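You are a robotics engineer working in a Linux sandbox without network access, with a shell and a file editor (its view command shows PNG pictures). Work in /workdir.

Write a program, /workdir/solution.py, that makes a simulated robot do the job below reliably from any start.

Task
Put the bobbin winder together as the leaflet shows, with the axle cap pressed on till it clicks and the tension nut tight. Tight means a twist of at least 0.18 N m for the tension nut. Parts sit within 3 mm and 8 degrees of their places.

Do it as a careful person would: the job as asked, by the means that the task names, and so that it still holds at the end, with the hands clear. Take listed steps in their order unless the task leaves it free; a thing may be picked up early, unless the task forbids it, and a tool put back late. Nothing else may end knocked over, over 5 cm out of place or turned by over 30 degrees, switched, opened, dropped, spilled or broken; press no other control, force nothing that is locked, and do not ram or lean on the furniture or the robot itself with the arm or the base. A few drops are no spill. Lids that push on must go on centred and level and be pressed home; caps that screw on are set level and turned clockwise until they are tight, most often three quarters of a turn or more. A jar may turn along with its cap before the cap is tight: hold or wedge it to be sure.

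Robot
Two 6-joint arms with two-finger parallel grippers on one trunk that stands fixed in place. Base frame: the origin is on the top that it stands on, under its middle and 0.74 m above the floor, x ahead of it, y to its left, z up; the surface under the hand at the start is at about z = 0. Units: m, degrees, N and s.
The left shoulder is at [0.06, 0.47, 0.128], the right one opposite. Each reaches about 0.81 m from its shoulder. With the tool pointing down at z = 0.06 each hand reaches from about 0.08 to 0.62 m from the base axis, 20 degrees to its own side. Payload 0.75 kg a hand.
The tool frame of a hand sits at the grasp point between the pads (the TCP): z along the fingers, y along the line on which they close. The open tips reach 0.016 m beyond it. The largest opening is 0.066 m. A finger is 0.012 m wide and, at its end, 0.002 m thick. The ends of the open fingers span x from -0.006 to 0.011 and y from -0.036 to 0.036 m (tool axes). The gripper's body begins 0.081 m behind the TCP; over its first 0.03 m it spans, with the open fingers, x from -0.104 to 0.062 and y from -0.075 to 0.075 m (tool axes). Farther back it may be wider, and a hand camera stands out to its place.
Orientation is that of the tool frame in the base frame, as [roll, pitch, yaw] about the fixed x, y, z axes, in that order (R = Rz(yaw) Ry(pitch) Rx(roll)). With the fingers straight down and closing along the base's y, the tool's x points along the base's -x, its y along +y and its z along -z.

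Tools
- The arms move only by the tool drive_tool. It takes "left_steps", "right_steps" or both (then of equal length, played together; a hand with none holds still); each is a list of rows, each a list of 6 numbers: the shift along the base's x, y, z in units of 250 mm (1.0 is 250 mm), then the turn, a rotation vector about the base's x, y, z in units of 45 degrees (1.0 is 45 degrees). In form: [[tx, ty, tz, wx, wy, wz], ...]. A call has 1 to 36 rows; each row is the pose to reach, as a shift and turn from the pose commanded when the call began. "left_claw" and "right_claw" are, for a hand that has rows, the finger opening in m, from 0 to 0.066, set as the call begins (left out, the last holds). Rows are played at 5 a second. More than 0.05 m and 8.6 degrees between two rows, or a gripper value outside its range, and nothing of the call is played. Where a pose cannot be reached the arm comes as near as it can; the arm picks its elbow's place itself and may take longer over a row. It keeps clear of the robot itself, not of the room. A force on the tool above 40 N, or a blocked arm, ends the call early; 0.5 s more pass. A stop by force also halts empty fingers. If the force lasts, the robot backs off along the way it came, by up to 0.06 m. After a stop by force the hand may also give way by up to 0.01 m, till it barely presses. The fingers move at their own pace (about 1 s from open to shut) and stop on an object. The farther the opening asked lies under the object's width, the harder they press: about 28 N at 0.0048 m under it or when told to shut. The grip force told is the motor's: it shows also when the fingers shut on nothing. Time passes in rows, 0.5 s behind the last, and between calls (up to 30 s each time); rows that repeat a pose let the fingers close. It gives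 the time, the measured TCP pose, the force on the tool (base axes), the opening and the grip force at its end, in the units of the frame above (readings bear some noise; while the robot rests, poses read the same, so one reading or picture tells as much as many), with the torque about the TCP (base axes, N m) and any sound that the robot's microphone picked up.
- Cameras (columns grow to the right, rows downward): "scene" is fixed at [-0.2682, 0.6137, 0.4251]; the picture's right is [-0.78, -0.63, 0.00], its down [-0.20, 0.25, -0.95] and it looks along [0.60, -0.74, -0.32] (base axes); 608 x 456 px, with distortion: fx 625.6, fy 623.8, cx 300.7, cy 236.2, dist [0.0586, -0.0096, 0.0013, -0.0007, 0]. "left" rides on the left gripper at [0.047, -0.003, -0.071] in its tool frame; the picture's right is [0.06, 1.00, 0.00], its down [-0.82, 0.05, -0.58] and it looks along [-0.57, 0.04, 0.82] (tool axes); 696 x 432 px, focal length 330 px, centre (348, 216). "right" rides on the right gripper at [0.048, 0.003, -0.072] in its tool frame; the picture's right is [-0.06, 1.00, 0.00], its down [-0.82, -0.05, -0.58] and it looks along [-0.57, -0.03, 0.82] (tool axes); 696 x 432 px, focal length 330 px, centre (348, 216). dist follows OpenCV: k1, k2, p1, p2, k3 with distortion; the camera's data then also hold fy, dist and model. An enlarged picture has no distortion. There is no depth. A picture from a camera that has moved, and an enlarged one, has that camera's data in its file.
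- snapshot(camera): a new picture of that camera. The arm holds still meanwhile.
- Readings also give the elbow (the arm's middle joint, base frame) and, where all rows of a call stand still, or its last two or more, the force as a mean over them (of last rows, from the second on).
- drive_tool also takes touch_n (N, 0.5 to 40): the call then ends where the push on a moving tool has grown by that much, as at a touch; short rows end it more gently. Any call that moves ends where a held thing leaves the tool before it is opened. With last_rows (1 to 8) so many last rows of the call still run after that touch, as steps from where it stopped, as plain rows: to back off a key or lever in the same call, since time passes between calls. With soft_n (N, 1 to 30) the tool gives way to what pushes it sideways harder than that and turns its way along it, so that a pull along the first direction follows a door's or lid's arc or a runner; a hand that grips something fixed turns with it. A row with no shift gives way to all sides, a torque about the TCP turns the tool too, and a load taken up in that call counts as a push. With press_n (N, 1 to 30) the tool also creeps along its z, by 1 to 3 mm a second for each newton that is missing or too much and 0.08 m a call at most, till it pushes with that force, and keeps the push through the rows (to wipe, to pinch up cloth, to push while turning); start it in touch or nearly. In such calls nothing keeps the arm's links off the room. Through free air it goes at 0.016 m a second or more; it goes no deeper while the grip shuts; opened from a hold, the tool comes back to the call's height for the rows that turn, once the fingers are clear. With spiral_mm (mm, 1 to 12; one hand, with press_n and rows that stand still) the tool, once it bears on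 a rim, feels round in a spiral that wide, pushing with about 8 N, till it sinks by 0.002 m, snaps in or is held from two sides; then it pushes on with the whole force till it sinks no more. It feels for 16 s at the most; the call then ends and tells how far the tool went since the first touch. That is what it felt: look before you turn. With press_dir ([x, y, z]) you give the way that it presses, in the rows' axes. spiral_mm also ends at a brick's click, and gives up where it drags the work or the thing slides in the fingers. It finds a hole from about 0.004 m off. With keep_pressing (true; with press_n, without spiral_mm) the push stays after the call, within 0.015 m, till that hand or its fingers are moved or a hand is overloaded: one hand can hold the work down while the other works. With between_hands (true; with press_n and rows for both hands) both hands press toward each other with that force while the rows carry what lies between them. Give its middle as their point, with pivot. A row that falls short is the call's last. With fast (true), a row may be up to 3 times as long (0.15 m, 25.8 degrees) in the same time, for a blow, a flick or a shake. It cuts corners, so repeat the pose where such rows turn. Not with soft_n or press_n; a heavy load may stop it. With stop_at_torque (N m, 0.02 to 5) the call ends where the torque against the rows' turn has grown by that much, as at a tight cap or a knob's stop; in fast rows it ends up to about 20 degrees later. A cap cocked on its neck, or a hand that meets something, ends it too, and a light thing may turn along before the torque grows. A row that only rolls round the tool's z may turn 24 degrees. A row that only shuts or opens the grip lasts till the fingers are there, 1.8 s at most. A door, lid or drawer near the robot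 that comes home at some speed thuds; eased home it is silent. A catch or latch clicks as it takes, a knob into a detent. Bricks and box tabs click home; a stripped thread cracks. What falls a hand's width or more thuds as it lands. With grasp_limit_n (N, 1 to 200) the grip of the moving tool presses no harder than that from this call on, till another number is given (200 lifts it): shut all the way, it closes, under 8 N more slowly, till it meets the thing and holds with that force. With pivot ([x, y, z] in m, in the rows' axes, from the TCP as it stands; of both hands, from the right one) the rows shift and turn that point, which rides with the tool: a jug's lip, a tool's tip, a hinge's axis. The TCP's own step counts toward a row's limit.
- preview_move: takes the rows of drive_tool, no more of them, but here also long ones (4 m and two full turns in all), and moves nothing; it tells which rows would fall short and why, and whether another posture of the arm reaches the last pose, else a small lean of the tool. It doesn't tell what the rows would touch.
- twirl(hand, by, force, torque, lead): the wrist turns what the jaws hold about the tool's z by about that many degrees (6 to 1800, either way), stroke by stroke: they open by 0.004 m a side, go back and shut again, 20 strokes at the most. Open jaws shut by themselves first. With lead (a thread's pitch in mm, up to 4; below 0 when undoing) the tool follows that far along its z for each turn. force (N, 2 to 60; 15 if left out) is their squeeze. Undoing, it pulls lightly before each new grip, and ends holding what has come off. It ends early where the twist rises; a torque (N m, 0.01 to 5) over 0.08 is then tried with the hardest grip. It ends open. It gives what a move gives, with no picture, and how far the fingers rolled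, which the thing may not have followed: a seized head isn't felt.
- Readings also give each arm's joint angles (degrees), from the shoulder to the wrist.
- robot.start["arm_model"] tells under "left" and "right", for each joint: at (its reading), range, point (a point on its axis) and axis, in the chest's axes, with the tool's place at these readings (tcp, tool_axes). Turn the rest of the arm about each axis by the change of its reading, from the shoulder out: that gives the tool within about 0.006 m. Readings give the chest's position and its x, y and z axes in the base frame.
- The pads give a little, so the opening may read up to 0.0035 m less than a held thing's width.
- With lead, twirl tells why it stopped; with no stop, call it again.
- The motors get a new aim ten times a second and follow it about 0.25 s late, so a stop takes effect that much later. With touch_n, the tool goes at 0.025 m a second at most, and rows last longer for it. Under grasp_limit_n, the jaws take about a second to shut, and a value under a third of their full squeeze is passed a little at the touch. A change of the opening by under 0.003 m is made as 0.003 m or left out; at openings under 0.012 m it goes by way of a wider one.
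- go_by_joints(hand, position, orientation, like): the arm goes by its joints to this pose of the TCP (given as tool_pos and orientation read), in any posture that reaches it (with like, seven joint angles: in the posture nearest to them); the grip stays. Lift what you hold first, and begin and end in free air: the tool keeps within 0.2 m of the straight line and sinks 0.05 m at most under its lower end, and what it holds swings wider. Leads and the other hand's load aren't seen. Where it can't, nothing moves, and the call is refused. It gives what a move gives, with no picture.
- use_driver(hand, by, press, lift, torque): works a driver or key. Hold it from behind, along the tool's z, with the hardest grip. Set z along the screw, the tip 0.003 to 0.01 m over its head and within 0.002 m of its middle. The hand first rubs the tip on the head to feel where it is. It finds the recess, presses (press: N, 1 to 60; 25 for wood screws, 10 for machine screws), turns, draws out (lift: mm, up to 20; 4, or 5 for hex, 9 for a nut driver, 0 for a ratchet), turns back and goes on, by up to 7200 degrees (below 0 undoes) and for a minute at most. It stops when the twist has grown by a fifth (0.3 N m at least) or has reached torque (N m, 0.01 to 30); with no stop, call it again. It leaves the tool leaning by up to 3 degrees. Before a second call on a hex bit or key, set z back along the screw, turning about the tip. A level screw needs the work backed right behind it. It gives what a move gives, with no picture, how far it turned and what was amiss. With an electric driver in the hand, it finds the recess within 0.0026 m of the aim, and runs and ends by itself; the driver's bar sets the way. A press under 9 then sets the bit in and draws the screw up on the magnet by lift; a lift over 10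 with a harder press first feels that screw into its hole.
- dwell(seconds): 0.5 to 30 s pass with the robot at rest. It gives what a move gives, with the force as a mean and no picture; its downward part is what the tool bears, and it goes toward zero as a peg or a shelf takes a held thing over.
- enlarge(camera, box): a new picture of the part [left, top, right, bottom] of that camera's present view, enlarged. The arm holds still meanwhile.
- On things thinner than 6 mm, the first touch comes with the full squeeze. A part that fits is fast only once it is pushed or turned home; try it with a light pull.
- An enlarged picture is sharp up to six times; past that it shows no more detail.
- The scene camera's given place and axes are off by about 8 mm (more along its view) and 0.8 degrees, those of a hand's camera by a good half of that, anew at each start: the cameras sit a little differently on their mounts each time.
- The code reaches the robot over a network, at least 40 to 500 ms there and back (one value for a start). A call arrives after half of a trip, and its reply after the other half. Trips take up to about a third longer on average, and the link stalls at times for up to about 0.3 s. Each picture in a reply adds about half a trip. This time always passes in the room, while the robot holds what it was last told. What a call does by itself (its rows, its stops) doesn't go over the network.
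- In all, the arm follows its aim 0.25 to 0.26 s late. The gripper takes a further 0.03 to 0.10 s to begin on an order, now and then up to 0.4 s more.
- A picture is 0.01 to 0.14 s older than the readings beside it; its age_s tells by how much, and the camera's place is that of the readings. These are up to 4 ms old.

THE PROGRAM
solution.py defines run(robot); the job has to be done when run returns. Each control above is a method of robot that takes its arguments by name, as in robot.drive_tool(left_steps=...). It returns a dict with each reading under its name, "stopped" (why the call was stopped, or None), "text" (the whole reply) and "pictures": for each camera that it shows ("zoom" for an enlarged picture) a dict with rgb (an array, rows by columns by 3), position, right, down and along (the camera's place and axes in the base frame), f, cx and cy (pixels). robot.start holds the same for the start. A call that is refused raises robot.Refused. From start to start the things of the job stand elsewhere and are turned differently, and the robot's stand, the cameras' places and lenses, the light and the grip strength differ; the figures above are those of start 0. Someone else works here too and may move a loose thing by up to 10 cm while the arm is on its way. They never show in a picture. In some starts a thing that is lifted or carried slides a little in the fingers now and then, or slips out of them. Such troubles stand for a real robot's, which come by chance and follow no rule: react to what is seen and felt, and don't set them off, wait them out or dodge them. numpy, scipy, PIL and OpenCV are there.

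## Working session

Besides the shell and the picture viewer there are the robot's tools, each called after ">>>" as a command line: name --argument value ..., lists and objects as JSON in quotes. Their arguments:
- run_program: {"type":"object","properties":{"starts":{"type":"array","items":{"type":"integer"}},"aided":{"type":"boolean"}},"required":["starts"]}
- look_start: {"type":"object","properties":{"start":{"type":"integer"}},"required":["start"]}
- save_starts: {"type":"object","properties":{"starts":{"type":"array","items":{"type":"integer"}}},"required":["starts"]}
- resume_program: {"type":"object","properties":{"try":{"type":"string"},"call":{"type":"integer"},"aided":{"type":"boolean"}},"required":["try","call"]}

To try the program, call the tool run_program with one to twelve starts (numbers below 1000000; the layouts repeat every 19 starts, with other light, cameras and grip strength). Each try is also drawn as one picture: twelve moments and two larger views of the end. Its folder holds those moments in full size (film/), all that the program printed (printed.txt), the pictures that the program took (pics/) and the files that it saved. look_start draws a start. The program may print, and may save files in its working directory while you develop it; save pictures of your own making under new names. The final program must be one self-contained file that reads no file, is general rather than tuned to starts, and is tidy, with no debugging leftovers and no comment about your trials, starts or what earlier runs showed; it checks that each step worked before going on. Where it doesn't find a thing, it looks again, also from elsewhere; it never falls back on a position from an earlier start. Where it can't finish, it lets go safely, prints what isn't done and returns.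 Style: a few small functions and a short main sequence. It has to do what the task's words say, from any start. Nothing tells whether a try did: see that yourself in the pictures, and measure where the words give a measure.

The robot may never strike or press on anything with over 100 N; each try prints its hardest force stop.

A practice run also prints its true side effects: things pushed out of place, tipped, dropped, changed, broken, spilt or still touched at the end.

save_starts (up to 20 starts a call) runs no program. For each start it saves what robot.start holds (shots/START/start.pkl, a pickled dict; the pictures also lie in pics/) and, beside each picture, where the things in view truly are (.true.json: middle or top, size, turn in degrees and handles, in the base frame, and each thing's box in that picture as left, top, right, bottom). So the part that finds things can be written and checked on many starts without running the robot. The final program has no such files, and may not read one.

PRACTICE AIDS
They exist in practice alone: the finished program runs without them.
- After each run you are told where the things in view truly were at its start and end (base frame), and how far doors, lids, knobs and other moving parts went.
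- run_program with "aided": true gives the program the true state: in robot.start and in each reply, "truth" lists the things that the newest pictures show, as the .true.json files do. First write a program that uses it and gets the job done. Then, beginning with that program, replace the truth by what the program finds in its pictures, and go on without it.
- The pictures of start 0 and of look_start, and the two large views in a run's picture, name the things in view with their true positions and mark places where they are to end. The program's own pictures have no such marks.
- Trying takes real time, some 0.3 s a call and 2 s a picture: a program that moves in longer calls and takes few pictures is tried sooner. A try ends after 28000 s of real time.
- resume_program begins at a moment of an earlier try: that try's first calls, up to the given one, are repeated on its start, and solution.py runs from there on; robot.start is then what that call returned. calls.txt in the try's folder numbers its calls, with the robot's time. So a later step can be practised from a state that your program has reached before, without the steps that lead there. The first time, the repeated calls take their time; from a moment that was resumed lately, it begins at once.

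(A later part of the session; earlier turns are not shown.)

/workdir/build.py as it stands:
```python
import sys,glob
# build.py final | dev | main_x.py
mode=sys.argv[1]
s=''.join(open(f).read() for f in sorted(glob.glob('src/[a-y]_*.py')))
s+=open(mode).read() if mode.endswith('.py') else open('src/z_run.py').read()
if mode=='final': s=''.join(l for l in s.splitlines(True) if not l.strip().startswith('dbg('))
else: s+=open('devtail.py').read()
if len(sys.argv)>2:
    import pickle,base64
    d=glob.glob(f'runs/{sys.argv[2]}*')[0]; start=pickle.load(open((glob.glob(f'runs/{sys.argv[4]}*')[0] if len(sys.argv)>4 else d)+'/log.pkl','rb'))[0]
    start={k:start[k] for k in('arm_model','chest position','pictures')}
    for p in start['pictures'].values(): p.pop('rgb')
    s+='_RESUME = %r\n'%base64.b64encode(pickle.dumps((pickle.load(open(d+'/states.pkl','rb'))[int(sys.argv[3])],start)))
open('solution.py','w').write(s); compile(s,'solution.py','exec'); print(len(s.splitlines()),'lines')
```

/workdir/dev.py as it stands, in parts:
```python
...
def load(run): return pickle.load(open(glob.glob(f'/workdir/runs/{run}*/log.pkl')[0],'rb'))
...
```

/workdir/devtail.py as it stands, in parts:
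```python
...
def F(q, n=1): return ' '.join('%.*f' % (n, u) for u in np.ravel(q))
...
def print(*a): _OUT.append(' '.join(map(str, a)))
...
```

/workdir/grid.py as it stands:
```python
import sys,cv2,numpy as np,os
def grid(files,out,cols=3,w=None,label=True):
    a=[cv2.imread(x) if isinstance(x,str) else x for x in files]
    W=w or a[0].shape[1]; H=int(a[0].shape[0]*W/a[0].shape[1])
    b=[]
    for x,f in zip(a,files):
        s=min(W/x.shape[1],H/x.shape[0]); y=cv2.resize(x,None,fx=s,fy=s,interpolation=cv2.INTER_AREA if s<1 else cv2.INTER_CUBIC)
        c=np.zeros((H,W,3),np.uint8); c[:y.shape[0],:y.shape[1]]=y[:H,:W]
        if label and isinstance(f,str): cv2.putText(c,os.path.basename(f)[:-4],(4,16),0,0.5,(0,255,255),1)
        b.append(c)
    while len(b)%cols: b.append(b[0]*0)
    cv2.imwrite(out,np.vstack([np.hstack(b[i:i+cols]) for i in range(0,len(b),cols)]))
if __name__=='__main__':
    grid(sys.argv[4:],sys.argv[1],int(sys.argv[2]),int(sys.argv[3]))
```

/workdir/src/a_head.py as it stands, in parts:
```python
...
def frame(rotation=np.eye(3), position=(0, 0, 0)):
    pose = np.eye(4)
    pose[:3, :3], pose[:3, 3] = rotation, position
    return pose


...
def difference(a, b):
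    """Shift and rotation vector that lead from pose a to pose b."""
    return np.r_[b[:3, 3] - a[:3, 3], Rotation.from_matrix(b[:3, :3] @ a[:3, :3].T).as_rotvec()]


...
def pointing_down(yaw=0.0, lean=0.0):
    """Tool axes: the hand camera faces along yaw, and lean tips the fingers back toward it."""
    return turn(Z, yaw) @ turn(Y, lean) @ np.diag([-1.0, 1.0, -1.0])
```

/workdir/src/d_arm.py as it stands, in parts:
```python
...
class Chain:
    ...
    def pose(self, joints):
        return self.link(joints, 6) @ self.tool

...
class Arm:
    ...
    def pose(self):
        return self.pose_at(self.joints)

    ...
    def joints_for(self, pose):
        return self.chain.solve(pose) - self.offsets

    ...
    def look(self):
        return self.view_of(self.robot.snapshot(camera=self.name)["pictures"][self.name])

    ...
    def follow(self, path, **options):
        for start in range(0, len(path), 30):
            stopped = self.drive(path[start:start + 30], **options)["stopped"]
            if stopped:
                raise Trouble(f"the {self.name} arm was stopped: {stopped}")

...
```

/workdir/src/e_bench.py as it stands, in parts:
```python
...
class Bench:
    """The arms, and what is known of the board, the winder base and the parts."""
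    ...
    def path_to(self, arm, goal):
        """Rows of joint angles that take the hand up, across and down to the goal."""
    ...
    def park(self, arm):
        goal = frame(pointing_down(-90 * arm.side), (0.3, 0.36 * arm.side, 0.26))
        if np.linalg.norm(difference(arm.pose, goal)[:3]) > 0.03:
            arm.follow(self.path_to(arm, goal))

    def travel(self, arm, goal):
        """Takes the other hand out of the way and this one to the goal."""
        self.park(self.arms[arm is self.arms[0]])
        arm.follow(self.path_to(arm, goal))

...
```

```bash
cd /workdir && cat devtail.py dev.py ed.py showfits.py calls.py lay.py t6.py
```

```text
# ================================================================ development wrapper (not part of the final program)
import pickle as _pickle, traceback as _tb, time as _time
_LOG, _TRACE, _BENCH, _STATES = [], [], [], {}
_bench_init = Bench.__init__
def _binit(self, robot):
    _bench_init(self, robot); _BENCH.append(self)
Bench.__init__ = _binit
def _state():
    b = _BENCH[0]
    return _pickle.loads(_pickle.dumps(dict(arms=[{k: v for k, v in vars(a).items() if k not in ('robot', 'chain', 'lens', 'load')} | {'load': a.load and a.load.name} for a in b.arms], pegs=b.pegs, base=b.base, board=b.board,
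                loose={p.name: v for p, v in b.loose.items()}, fitted=[p.name for p in b.fitted])))
def resumed(robot):
    import base64
    st, start = _pickle.loads(base64.b64decode(_RESUME)); b = Bench.__new__(Bench); b.arms = []; P = {p.name: p for p in PARTS}
    for d in st['arms']:
        a = Arm.__new__(Arm); vars(a).update(d); a.load = P.get(d.get('load')); a.robot = robot; a.lens = {**start['pictures'][a.name], 'rgb': np.zeros((432, 696, 3), np.uint8)}
        a.chain = Chain(start['arm_model'][a.name], frame(position=start['chest position'])); b.arms.append(a)
    b.base, b.board, b.loose, b.fitted = st['base'], st['board'], {P[n]: v for n, v in st['loose'].items()}, [P[n] for n in st['fitted']]
    b.pegs = st.get('pegs', []); _BENCH.append(b)
    return b
_view_init = View.__init__
def _init(self, picture, *a, **k):
    _view_init(self, picture, *a, **k); self.call = picture.get("call", 0); self.cam_name = picture.get("cam_name")
View.__init__ = _init
def _plain(x):
    if isinstance(x, View): return dict(view=x.call, cam=x.cam_name, camera=x.camera, tool=x.tool, gap=x.gap, f=x.f, middle=x.middle)
    if isinstance(x, Part): return "part:" + x.name
    if isinstance(x, Arm): return "arm:" + x.name
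    if isinstance(x, dict): return {_plain(k) if isinstance(k, Part) else k: _plain(v) for k, v in x.items()}
    if isinstance(x, (list, tuple)): return [_plain(v) for v in x]
    if isinstance(x, (np.ndarray, float, int, str, bool, type(None), np.generic)): return x
    return str(type(x))
def _traced(name):
    f = globals().get(name)
    if f is None: return
    def g(*a, **k):
        t = _time.process_time(); r = f(*a, **k)
        _TRACE.append((name, len(_LOG), _plain(a), _plain(k), _plain(r), _time.process_time() - t)); return r
    globals()[name] = g
for _n in ("fit_part", "fit_base", "fit_held", "find_base", "spot_parts"): _traced(_n)
class _Robot:
    def __init__(s, r):
        s._r = r; s.start = r.start; s.Refused = r.Refused
        for c, p in r.start.get("pictures", {}).items(): p["cam_name"] = c
    def __getattr__(s, n):
        def call(**k):
            if _BENCH: _STATES[len(_LOG)] = _state()
            r = getattr(s._r, n)(**k)
            for c, p in r.get("pictures", {}).items(): p["call"] = len(_LOG) + 1; p["cam_name"] = c
            _LOG.append((n, k, {**r, "pictures": {c: {a: b for a, b in p.items() if a != "rgb"} for c, p in r.get("pictures", {}).items()}}))
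            return r
        return call
def F(q, n=1): return ' '.join('%.*f' % (n, u) for u in np.ravel(q))
def dbg(*a): print("  [%d]" % len(_LOG), *a)
_run = run
def run(robot):
    try: _run(_Robot(robot))
    except Exception: print(_tb.format_exc())
    finally: _pickle.dump((robot.start, _LOG, _TRACE), open("log.pkl", "wb")); _pickle.dump(_STATES, open("states.pkl", "wb"))
_print = print
_OUT = []
def print(*a): _OUT.append(' '.join(map(str, a)))
_run2 = run
def run(robot):
    try: _run2(robot)
    finally:
        open('dbg.txt', 'w').write('\n'.join(_OUT) + '\n')
        _print('\n'.join(l[:150] for l in _OUT if not l.startswith('  [')))
import glob,pickle,os
exec(''.join(open(f).read() for f in sorted(glob.glob('/workdir/src/[a-y]_*.py'))))
from grid import grid
def load(run): return pickle.load(open(glob.glob(f'/workdir/runs/{run}*/log.pkl')[0],'rb'))
def rpose(r,h): return frame(Rotation.from_euler('xyz',r[h+'_orientation'],degrees=True).as_matrix(),r[h+'_tool_pos'])
def mount_of(st,h):
    m=st['arm_model'][h]
    return inverse(frame(Rotation.from_matrix(np.array(m['tool_axes']).T).as_matrix(),st[h+'_tool_pos']))@camera_pose(st['pictures'][h])
_off={}
def offset_of(st,h):
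    key=(id(st),h)
    if key not in _off:
        v=mkview(st['pictures'][h],st,h,st[h+'_finger_gap'],False); f=fit_fingers(v,v.tool0,v.gap)
        _off[key]=(inverse(v.camera)@f.pose,st,f.share)
    return _off[key][0]
def mkview(pic,st,h,gap=0.066,mask=True):
    cam=camera_pose(pic); tool=cam@inverse(mount_of(st,h))
    if mask: cam=tool@inverse(offset_of(st,h))
    v=View(pic,cam,tool,gap)
    if not mask: v.tool0=v.tool; v.tool=None
    return v
def draw(v,pts,scale=1,col=(0,0,255),im=None):
    if im is None: im=cv2.resize(v.rgb[...,::-1],None,fx=scale,fy=scale,interpolation=cv2.INTER_CUBIC)
    for p in pts:
        if np.all(abs(p)<3000): cv2.circle(im,tuple(((p+.5)*scale*16-8).astype(int)),14,col,-1,cv2.LINE_AA,4)
    return im
def show(v,outline,pose,scale=1,hidden=None,**k): return draw(v,v.pixels(placed_outline(v,outline,pose,hidden)[0]),scale,**k)
F=lambda q,n=1:' '.join('%6.*f'%(n,u) for u in np.ravel(q))
def dbg(*a): pass
class Run:
    def __init__(s,name):
        s.dir=sorted(glob.glob(f'/workdir/runs/{name}*'))[0] if not os.path.isdir(name) else name
        s.start,s.log,s.trace=pickle.load(open(s.dir+'/log.pkl','rb'))
        fs=sorted((f for f in glob.glob(s.dir+'/pics/*.png') if not os.path.basename(f).startswith('000')),key=lambda f:int(os.path.basename(f).split('_')[0]))
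        ns=[n for n,c in enumerate(s.log,1) if c[2]['pictures']]; s.files=dict(zip(ns,fs))
        if len(ns)!=len(fs): print('picture count',len(ns),len(fs))
    def picture(s,n,cam=None):
        if n==0: return s.start['pictures'][cam]
        c,p=list(s.log[n-1][2]['pictures'].items())[0]
        return {**p,'rgb':np.ascontiguousarray(cv2.imread(s.files[n])[...,::-1])}
    def view(s,d):
        v=View(s.picture(d['view'],d['cam']),d['camera'],d['tool'],d['gap']); v.call=d['view']; return v
    def revive(s,x):
        if isinstance(x,dict) and 'view' in x: return s.view(x)
        if isinstance(x,dict): return {s.revive(k):s.revive(v) for k,v in x.items()}
        if isinstance(x,str) and x.startswith('part:'): return [p for p in PARTS if p.name==x[5:]][0]
        if isinstance(x,list): return [s.revive(v) for v in x]
        return x
def sub(f,a,b,n=1):
    f='src/'+f if not f.startswith(('src/','./')) else f
    s=open(f).read(); assert s.count(a)>=1,(f,a); open(f,'w').write(s.replace(a,b) if n==0 else s.replace(a,b,n))
def cut(f,start,end,new):
    f='src/'+f if not f.startswith(('src/','./')) else f
    s=open(f).read(); i=s.index(start); j=s.index(end,i) if end else len(s); open(f,'w').write(s[:i]+new+s[j:])
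import sys
from dev import *
# showfits.py run cols width call...
r=Run(sys.argv[1]); ims=[]; want=[int(a) for a in sys.argv[4:]]
for name,n,a,k,res,t in r.trace:
    if n in want and name in('fit_part','fit_base'):
        a=r.revive(a)
        for v in ([a[0]] if name=='fit_part' else a[0]):
            o=partial(part_outline,a[1]) if name=='fit_part' else partial(base_outline,fitted=a[4] if len(a)>4 else ())
            im=show(v,o,res[0]); cv2.putText(im,'%d %.2f %d'%(n,res[1],res[2]),(5,22),0,.7,(0,255,255),2); ims.append(im)
grid(ims,'v/a.png',int(sys.argv[2]),int(sys.argv[3]))
from dev import *
import sys
st,log,tr=load(sys.argv[1]); want=sys.argv[4:] 
for i in range(int(sys.argv[2]),int(sys.argv[3])+1):
    n,k,r=log[i-1]
    T=[(t['name'].split()[-1],F(np.array(t['centre'])*1e3,0).split(),t['yaw'],t['tilt']) for t in r.get('truth',[]) if t['name'].split()[-1] in want]
    T=' '.join('%s %s y%d t%d'%(a,','.join(b),c,d) for a,b,c,d in T)
    if n=='drive_tool':
        h='left' if 'left_steps' in k else 'right'; rows=np.array(k[h+'_steps'])
        print(i,h[0],len(rows),*(' '.join(x.split()) for x in (F(rows[-1,:3]*250),'|',F(rows[-1,3:]*45),'| p',F(np.array(r[h+'_tool_pos'])*1e3),'| j',F(np.array(r[h+'_joint angles'])[JOINTS]),'| F',F(r[h+'_ft_force'],0))),'T',r[h+'_wrist_torque'][2],'g',r[h+'_finger_gap'],T)
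    else: print(i,n,T)
from dev import *
import json
NAMES=dict(zip(('tyred spindle', 'crank wheel', 'axle cap', 'tension disc', 'tension disc2', 'tension nut', 'brass bobbin', 'spool felt', 'thread spool'),PARTS))
def layout(n):
    st=pickle.load(open(f'shots/{n}/start.pkl','rb')); T={}; D={}
    for c in ('scene','left','right'):
        th=json.load(open(f'shots/{n}/pics/000_{c}.true.json'))['things']
        for t in th:
            if t['name']=='bobbin winder board': T[t['name']]=t
        for t in th:
            if t['name']=='tension disc': D[round(t['centre'][1],2)]=t
            else: T[t['name']]=t
    D=[D[k] for k in sorted(D)]; T['tension disc']=D[0]; T['tension disc2']=D[-1]
    if 'bobbin winder board' not in T: T['bobbin winder board']=dict(yaw=-90,centre=[D[0]['centre'][0],D[0]['centre'][1]-.18])
    b=Bench.__new__(Bench); b.arms=[]
    for name in('left','right'):
        a=Arm.__new__(Arm); a.name=name; a.side=1 if name=='left' else -1
        a.chain=Chain(st['arm_model'][name],frame(position=st['chest position'])); a.offsets=np.zeros(6); a.lag=np.zeros(6); a.clicks=0; a.note(st)
        a.lens=st['pictures'][name]; a.mount=a.told_mount=inverse(a.pose)@camera_pose(a.lens); b.arms.append(a)
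    t=T['winder base']; R=turn(Z,t['yaw']); b.base=frame(R,(*t['centre'][:2],PLATE_TOP))
    t=T['bobbin winder board']; b.board=frame(turn(Z,t['yaw']+90),(*t['centre'][:2],0))
    b.loose={p:frame(turn(Z,T[k]['yaw']),(*T[k]['centre'][:2],T[k]['foot_top_z'][0])) for k,p in NAMES.items() if k in T}; b.fitted=[]
    return b,T
if __name__=='__main__':
  for n in range(19):
    b,T=layout(n); stud=carry(b.base,STUD.foot+0.046*Z)
    def st(p): return [a.strain(frame(pointing_down(90*a.side*-1),p)) for a in b.arms]
    sh=[(np.hypot(x,y),x,y) for x in np.arange(-.08,.081,.005) for y in np.arange(-.08,.081,.005) if min(st(stud+[x,y,0]))<.6]
    print(n,len(b.loose),'base',F(b.base[:2,3]*1e3,0),F(heading(b.base[:3,0]),0),'stud',F(stud[:2]*1e3,0),'strain',F(st(stud),2),'shift',F(np.array(min(sh))*1e3,0))
from lay import *
import time,sys
for n in map(int,sys.argv[1:]) if sys.argv[1:] else range(19):
    b,T=layout(n); b.pegs=[]
    for a in b.arms: a.load=None
    t=time.time(); out=f'{n} '
    for part in PARTS:
        if part in b.loose:
            p=best_plan(b,part,b.loose[part],b.seat(part)); out+=f'| {part.name.split()[-1][:3]} '+(f'{p.arm.name[0]}{p.lean} {p.effort:.1f}' if p else 'NONE'); del b.loose[part]
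        b.fitted.append(part)
        if part is CAP: p=best_press(b); out+=f' P{p.arm.name[0]}{p.lean} {p.effort:.1f}'
        if part is NUT: p=best_stroke(b); out+=f' S{p.arm.name[0]}{p.lean} {len(p.yaw)*7.5-7.5:.0f}'
    print(out,'t %.0f'%(time.time()-t))
```

```bash
cd /workdir && python3 -c "
import pickle
st=pickle.load(open('shots/0/start.pkl','rb'))
for h in ('left','right'):
    m=st['arm_model'][h]
    for k in m: print(h,k,m[k])
" | cut -c1-330; grep -h "press " runs/030_*/dbg.txt | awk '{print \$3, \$6, \$10}' 2>/dev/null | head -0; for d in runs/030_*; do echo -n "$(basename $d): "; grep -h " press " $d/dbg.txt | awk '{printf "%s/%s/%s ", $3,$6,$10}'; echo; done; grep -h "base moved" runs/030_*/dbg.txt | awk '{m=$15; if($16>m)m=$16; if($17>m)m=$17; print m, $12,$13, $6}' | sort -n | awk 'NR%12==0 || NR>112'
```

```text
left at [53.96, 28.69, 0.0, 46.33, 0.07, 106.45, 53.42]
left range [[-175.0, 175.0], [-104.0, 70.0], [0.0, 0.0], [2.0, 178.0], [-175.0, 175.0], [-105.0, 126.0], [-175.0, 175.0]]
left point [[0.06, 0.47, -0.048], [0.06, 0.47, 0.0], [0.06, 0.47, 0.0], [0.1755, 0.3113, 0.2346], [0.2892, 0.1551, 0.2863], [0.346, 0.077, 0.3121], [0.3443, 0.0791, 0.2074]]
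left axis [[0.0, 0.0, -1.0], [0.8086, 0.5884, 0.0], [0.0, 0.0, 0.0], [0.8086, 0.5884, 0.0], [-0.5684, 0.7811, -0.2584], [0.8088, 0.5881, -0.0012], [0.016, -0.02, 0.9997]]
left slides [False, False, False, False, False, False, False]
left tcp [0.3429, 0.081, 0.1125]
left tool_axes [[-0.9998, 0.0087, 0.0154], [0.009, 0.9998, 0.0199], [-0.0152, 0.02, -0.9997]]
right at [50.72, 11.33, 0.0, 67.38, 0.06, 102.53, 50.4]
right range [[-175.0, 175.0], [-104.0, 70.0], [0.0, 0.0], [2.0, 178.0], [-175.0, 175.0], [-105.0, 126.0], [-175.0, 175.0]]
right point [[0.06, -0.47, -0.048], [0.06, -0.47, 0.0], [0.06, -0.47, 0.0], [0.1343, -0.3792, 0.2825], [0.2584, -0.2274, 0.3217], [0.3205, -0.1514, 0.3412], [0.319, -0.1531, 0.2365]]
right axis [[0.0, 0.0, 1.0], [-0.7741, 0.6331, 0.0], [0.0, 0.0, 0.0], [-0.7741, 0.6331, 0.0], [0.6208, 0.7591, 0.1958], [-0.7742, 0.6329, 0.0011], [-0.0145, -0.016, -0.9998]]
right slides [False, False, False, False, False, False, False]
right tcp [0.3177, -0.1546, 0.1415]
right tool_axes [[-0.9999, -0.005, 0.0138], [-0.0053, 0.9999, -0.0159], [-0.0137, -0.016, -0.9998]]
030_start38: 5/2.3/None 11/2.4/None 17/2.3/None 23/2.4/None 29/2.4/None 
030_start39: 
030_start40: 5/2.6/None 11/2.5/None 17/2.6/None 23/2.6/None 29/2.8/None 
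030_start41: 5/0.4/None 11/-0.4/snap 
030_start42: 5/0.5/snap 
030_start43: 5/-0.9/snap 
030_start44: 5/0.8/None 11/0.7/None 17/0.8/None 23/0.7/None 29/1.4/None 
030_start45: 5/0.9/None 11/0.8/None 17/0.8/None 23/0.8/None 29/1.2/None 
030_start46: 5/1.6/None 11/1.5/None 17/1.4/None 23/1.4/None 29/1.4/None 
030_start47: 5/1.2/snap 
030_start49: 5/0.4/snap 
030_start52: 5/-0.5/snap 
0.11 208 sd -1.2
0.16 208 sd -0.1
0.18 214 sd 1.8
0.20 186 sd -1.2
0.22 164 sd 1.2
0.24 183 sd 0.6
0.28 147 sd 0.3
0.36 181 sd -0.3
0.47 100 sd -1.2
0.53 126 sd -2.1
0.54 205 sd -1.1
0.55 115 sd -0.1
0.56 152 sd 0.8
0.56 184 sd 0.6
0.58 164 sd -1.2
0.64 214 sd 1.7
0.69 88 sd 1.8
0.76 111 sd -1.2
0.77 147 sd 1.0
0.86 191 sd 1.8
1.07 113 sd -0.2
1.09 117 sd -0.8
1.89 170 sd 1.3
2.14 82 sd 0.3
2.33 98 sd 1.2
2.34 99 sd 0.0
2.37 86 sd -0.9
2.38 101 sd 0.2
2.38 102 sd 0.0
2.71 121 sd 0.3
2.72 4 sd -0.6
2.73 64 sd 0.1
2.74 60 sd 0.3
2.98 83 sd -0.1
14.41 96 sd 10.7
```

```bash
cd /workdir
cat > main_t3.py <<'EOF'
def run(robot):
    bench = Bench(robot)
    left, right = bench.arms
    bench.travel(right, frame(pointing_down(150, 0), (0.2, -0.2, 0.2)))
    def preview(arm, pose):
        d = difference(arm.command, pose) / np.repeat([0.25, np.pi / 4], 3)
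        r = robot.preview_move(**{arm.name + '_steps': [(d * k / 4).tolist() for k in (1, 2, 3, 4)]})
        print(F(pose[:3, 3] * 1e3, 0), 'j', F(np.degrees(arm.joints_for(pose)), 0)); t = r['text']
        for i in range(0, min(len(t), 420), 140): print('   ', t[i:i + 140].replace('\n', ' '))
    for p in ((0.12, -0.1, 0.06), (0.08, -0.03, 0.06), (0.0, -0.14, 0.06), (-0.034, -0.127, 0.03)):
        preview(right, frame(pointing_down(150, 0), p))
    preview(right, frame(pointing_down(0, 35), (-0.034, -0.127, 0.03)))
    # look at the right hand from the side with the left camera
    bench.park(left)
    right.follow(bench.path_to(right, frame(pointing_down(180, 0), (0.3, -0.1, 0.13))))
    for yaw, lean, p in ((90, 50, (0.3, 0.2, 0.2)), (90, 65, (0.3, 0.16, 0.2))):
        left.follow(bench.path_to(left, frame(pointing_down(yaw, lean), p))); left.look()
    robot.snapshot(camera='scene')
EOF
python3 build.py main_t3.py
```

```text
1413 lines
```

>>> run_program --starts '[1]'

```text
start 1: the program ran to its end; ended at 29 s after 14 calls; force stops 0; side effects: none; picture: runs/031_start1/film.png
truly, at the start (base frame, m): winder base middle [0.242, -0.022, 0.042], turned -90.0 degrees; crank wheel middle [0.359, -0.246, 0.027], turned 90.0 degrees; tyred spindle middle [0.145, -0.077, 0.027], turned 100.0 degrees; brass bobbin middle [0.172, -0.192, 0.02], turned -90.0 degrees; tension disc middle [0.242, 0.228, 0.016], turned -90.0 degrees; tension disc middle [0.242, 0.158, 0.016], turned -90.0 degrees; spool felt middle [0.317, 0.228, 0.017], turned -90.0 degrees; thread spool middle [0.347, -0.081, 0.034], turned 79.0 degrees; axle cap middle [0.045, -0.09, 0.008], turned 33.0 degrees; bobbin winder leaflet middle [0.524, -0.022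, 0.133], turned -89.0 degrees; bobbin winder board middle [0.242, -0.022, 0.009], turned -90.0 degrees
truly, at the end (base frame, m): winder base middle [0.242, -0.022, 0.042], turned -90.0 degrees; crank wheel middle [0.359, -0.246, 0.027], turned 90.0 degrees; tyred spindle middle [0.145, -0.077, 0.027], turned 100.0 degrees; brass bobbin middle [0.172, -0.192, 0.02], turned -90.0 degrees; tension disc middle [0.242, 0.228, 0.016], turned -90.0 degrees; tension disc middle [0.242, 0.158, 0.016], turned -90.0 degrees; spool felt middle [0.317, 0.228, 0.017], turned -90.0 degrees; thread spool middle [0.347, -0.081, 0.034], turned 79.0 degrees; axle cap middle [0.045, -0.09, 0.008], turned 33.0 degrees; tension nut middle [0.062, 0.077, 0.008], turned -168.0 degrees; bobbin winder board middle [0.242, -0.022, 0.009], turned -90.0 degrees; bobbin winder leaflet middle [0.524, -0.022, 0.133], turned -89.0 degrees; blue toddler t-shirt middle [0.289, -0.506, 0.032], its own corners (two of the hem, then the upper outer ends) [[0.368, -0.502, 0.001], [0.296, -0.51, 0.001], [0.24, -0.408, 0.001], [0.344, -0.583, 0.001]], the middle of its top edge [0.205, -0.483, 0.005], 20% lying open
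120 -100 60 j 81 11 109 -0 60 -69
    right hand would fall short: row 3, 4 (row 3: the arm would meet the robot's body; short by 0.006 m and 0.0 degrees; no clear posture reache
    s the last pose from here; it does with the tool turned by [-4.0, 14.0, 0.0] degrees about the base axes)
80 -30 60 j 87 22 92 -0 66 -63
    right hand would fall short: row 2, 3, 4 (row 2: the arm would meet the robot's body; short by 0.009 m and 0.0 degrees; no clear posture rea
    ches the last pose from here; it does with the tool turned by [-8.0, 29.0, 0.0] degrees about the base axes)
0 -140 60 j 100 5 118 -0 57 -50
    right hand would fall short: row 2, 3, 4 (row 2: the arm would meet the robot's body; short by 0.039 m and 0.0 degrees; no clear posture rea
    ches the last pose from here)
-34 -127 30 j 105 11 116 -0 53 -45
    right hand would fall short: row 2, 3, 4 (row 2: the arm would meet the robot's body; short by 0.062 m and 0.0 degrees; no clear posture rea
    ches the last pose from here)
-34 -127 30 j 87 14 121 43 57 58
    right hand would fall short: row 2, 3, 4 (row 2: the arm would meet the robot's body; short by 0.015 m and 8.0 degrees; no clear posture rea
    ches the last pose from here; it does with the tool turned by [0.0, 30.0, 0.0] degrees about the base axes)
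```

```bash
cd /workdir && ls runs/031_start1/pics | head -20; python3 -c "
import cv2,glob
from grid import grid
fs=sorted(glob.glob('runs/031_start1/pics/*.png'))[3:]
grid([cv2.imread(f) for f in fs],'v/a.png',2,696)"
```

```text
000_left.json
000_left.png
000_right.json
000_right.png
000_scene.json
000_scene.png
013_left.json
013_left.png
015_left.json
015_left.png
017_scene.json
017_scene.png
```

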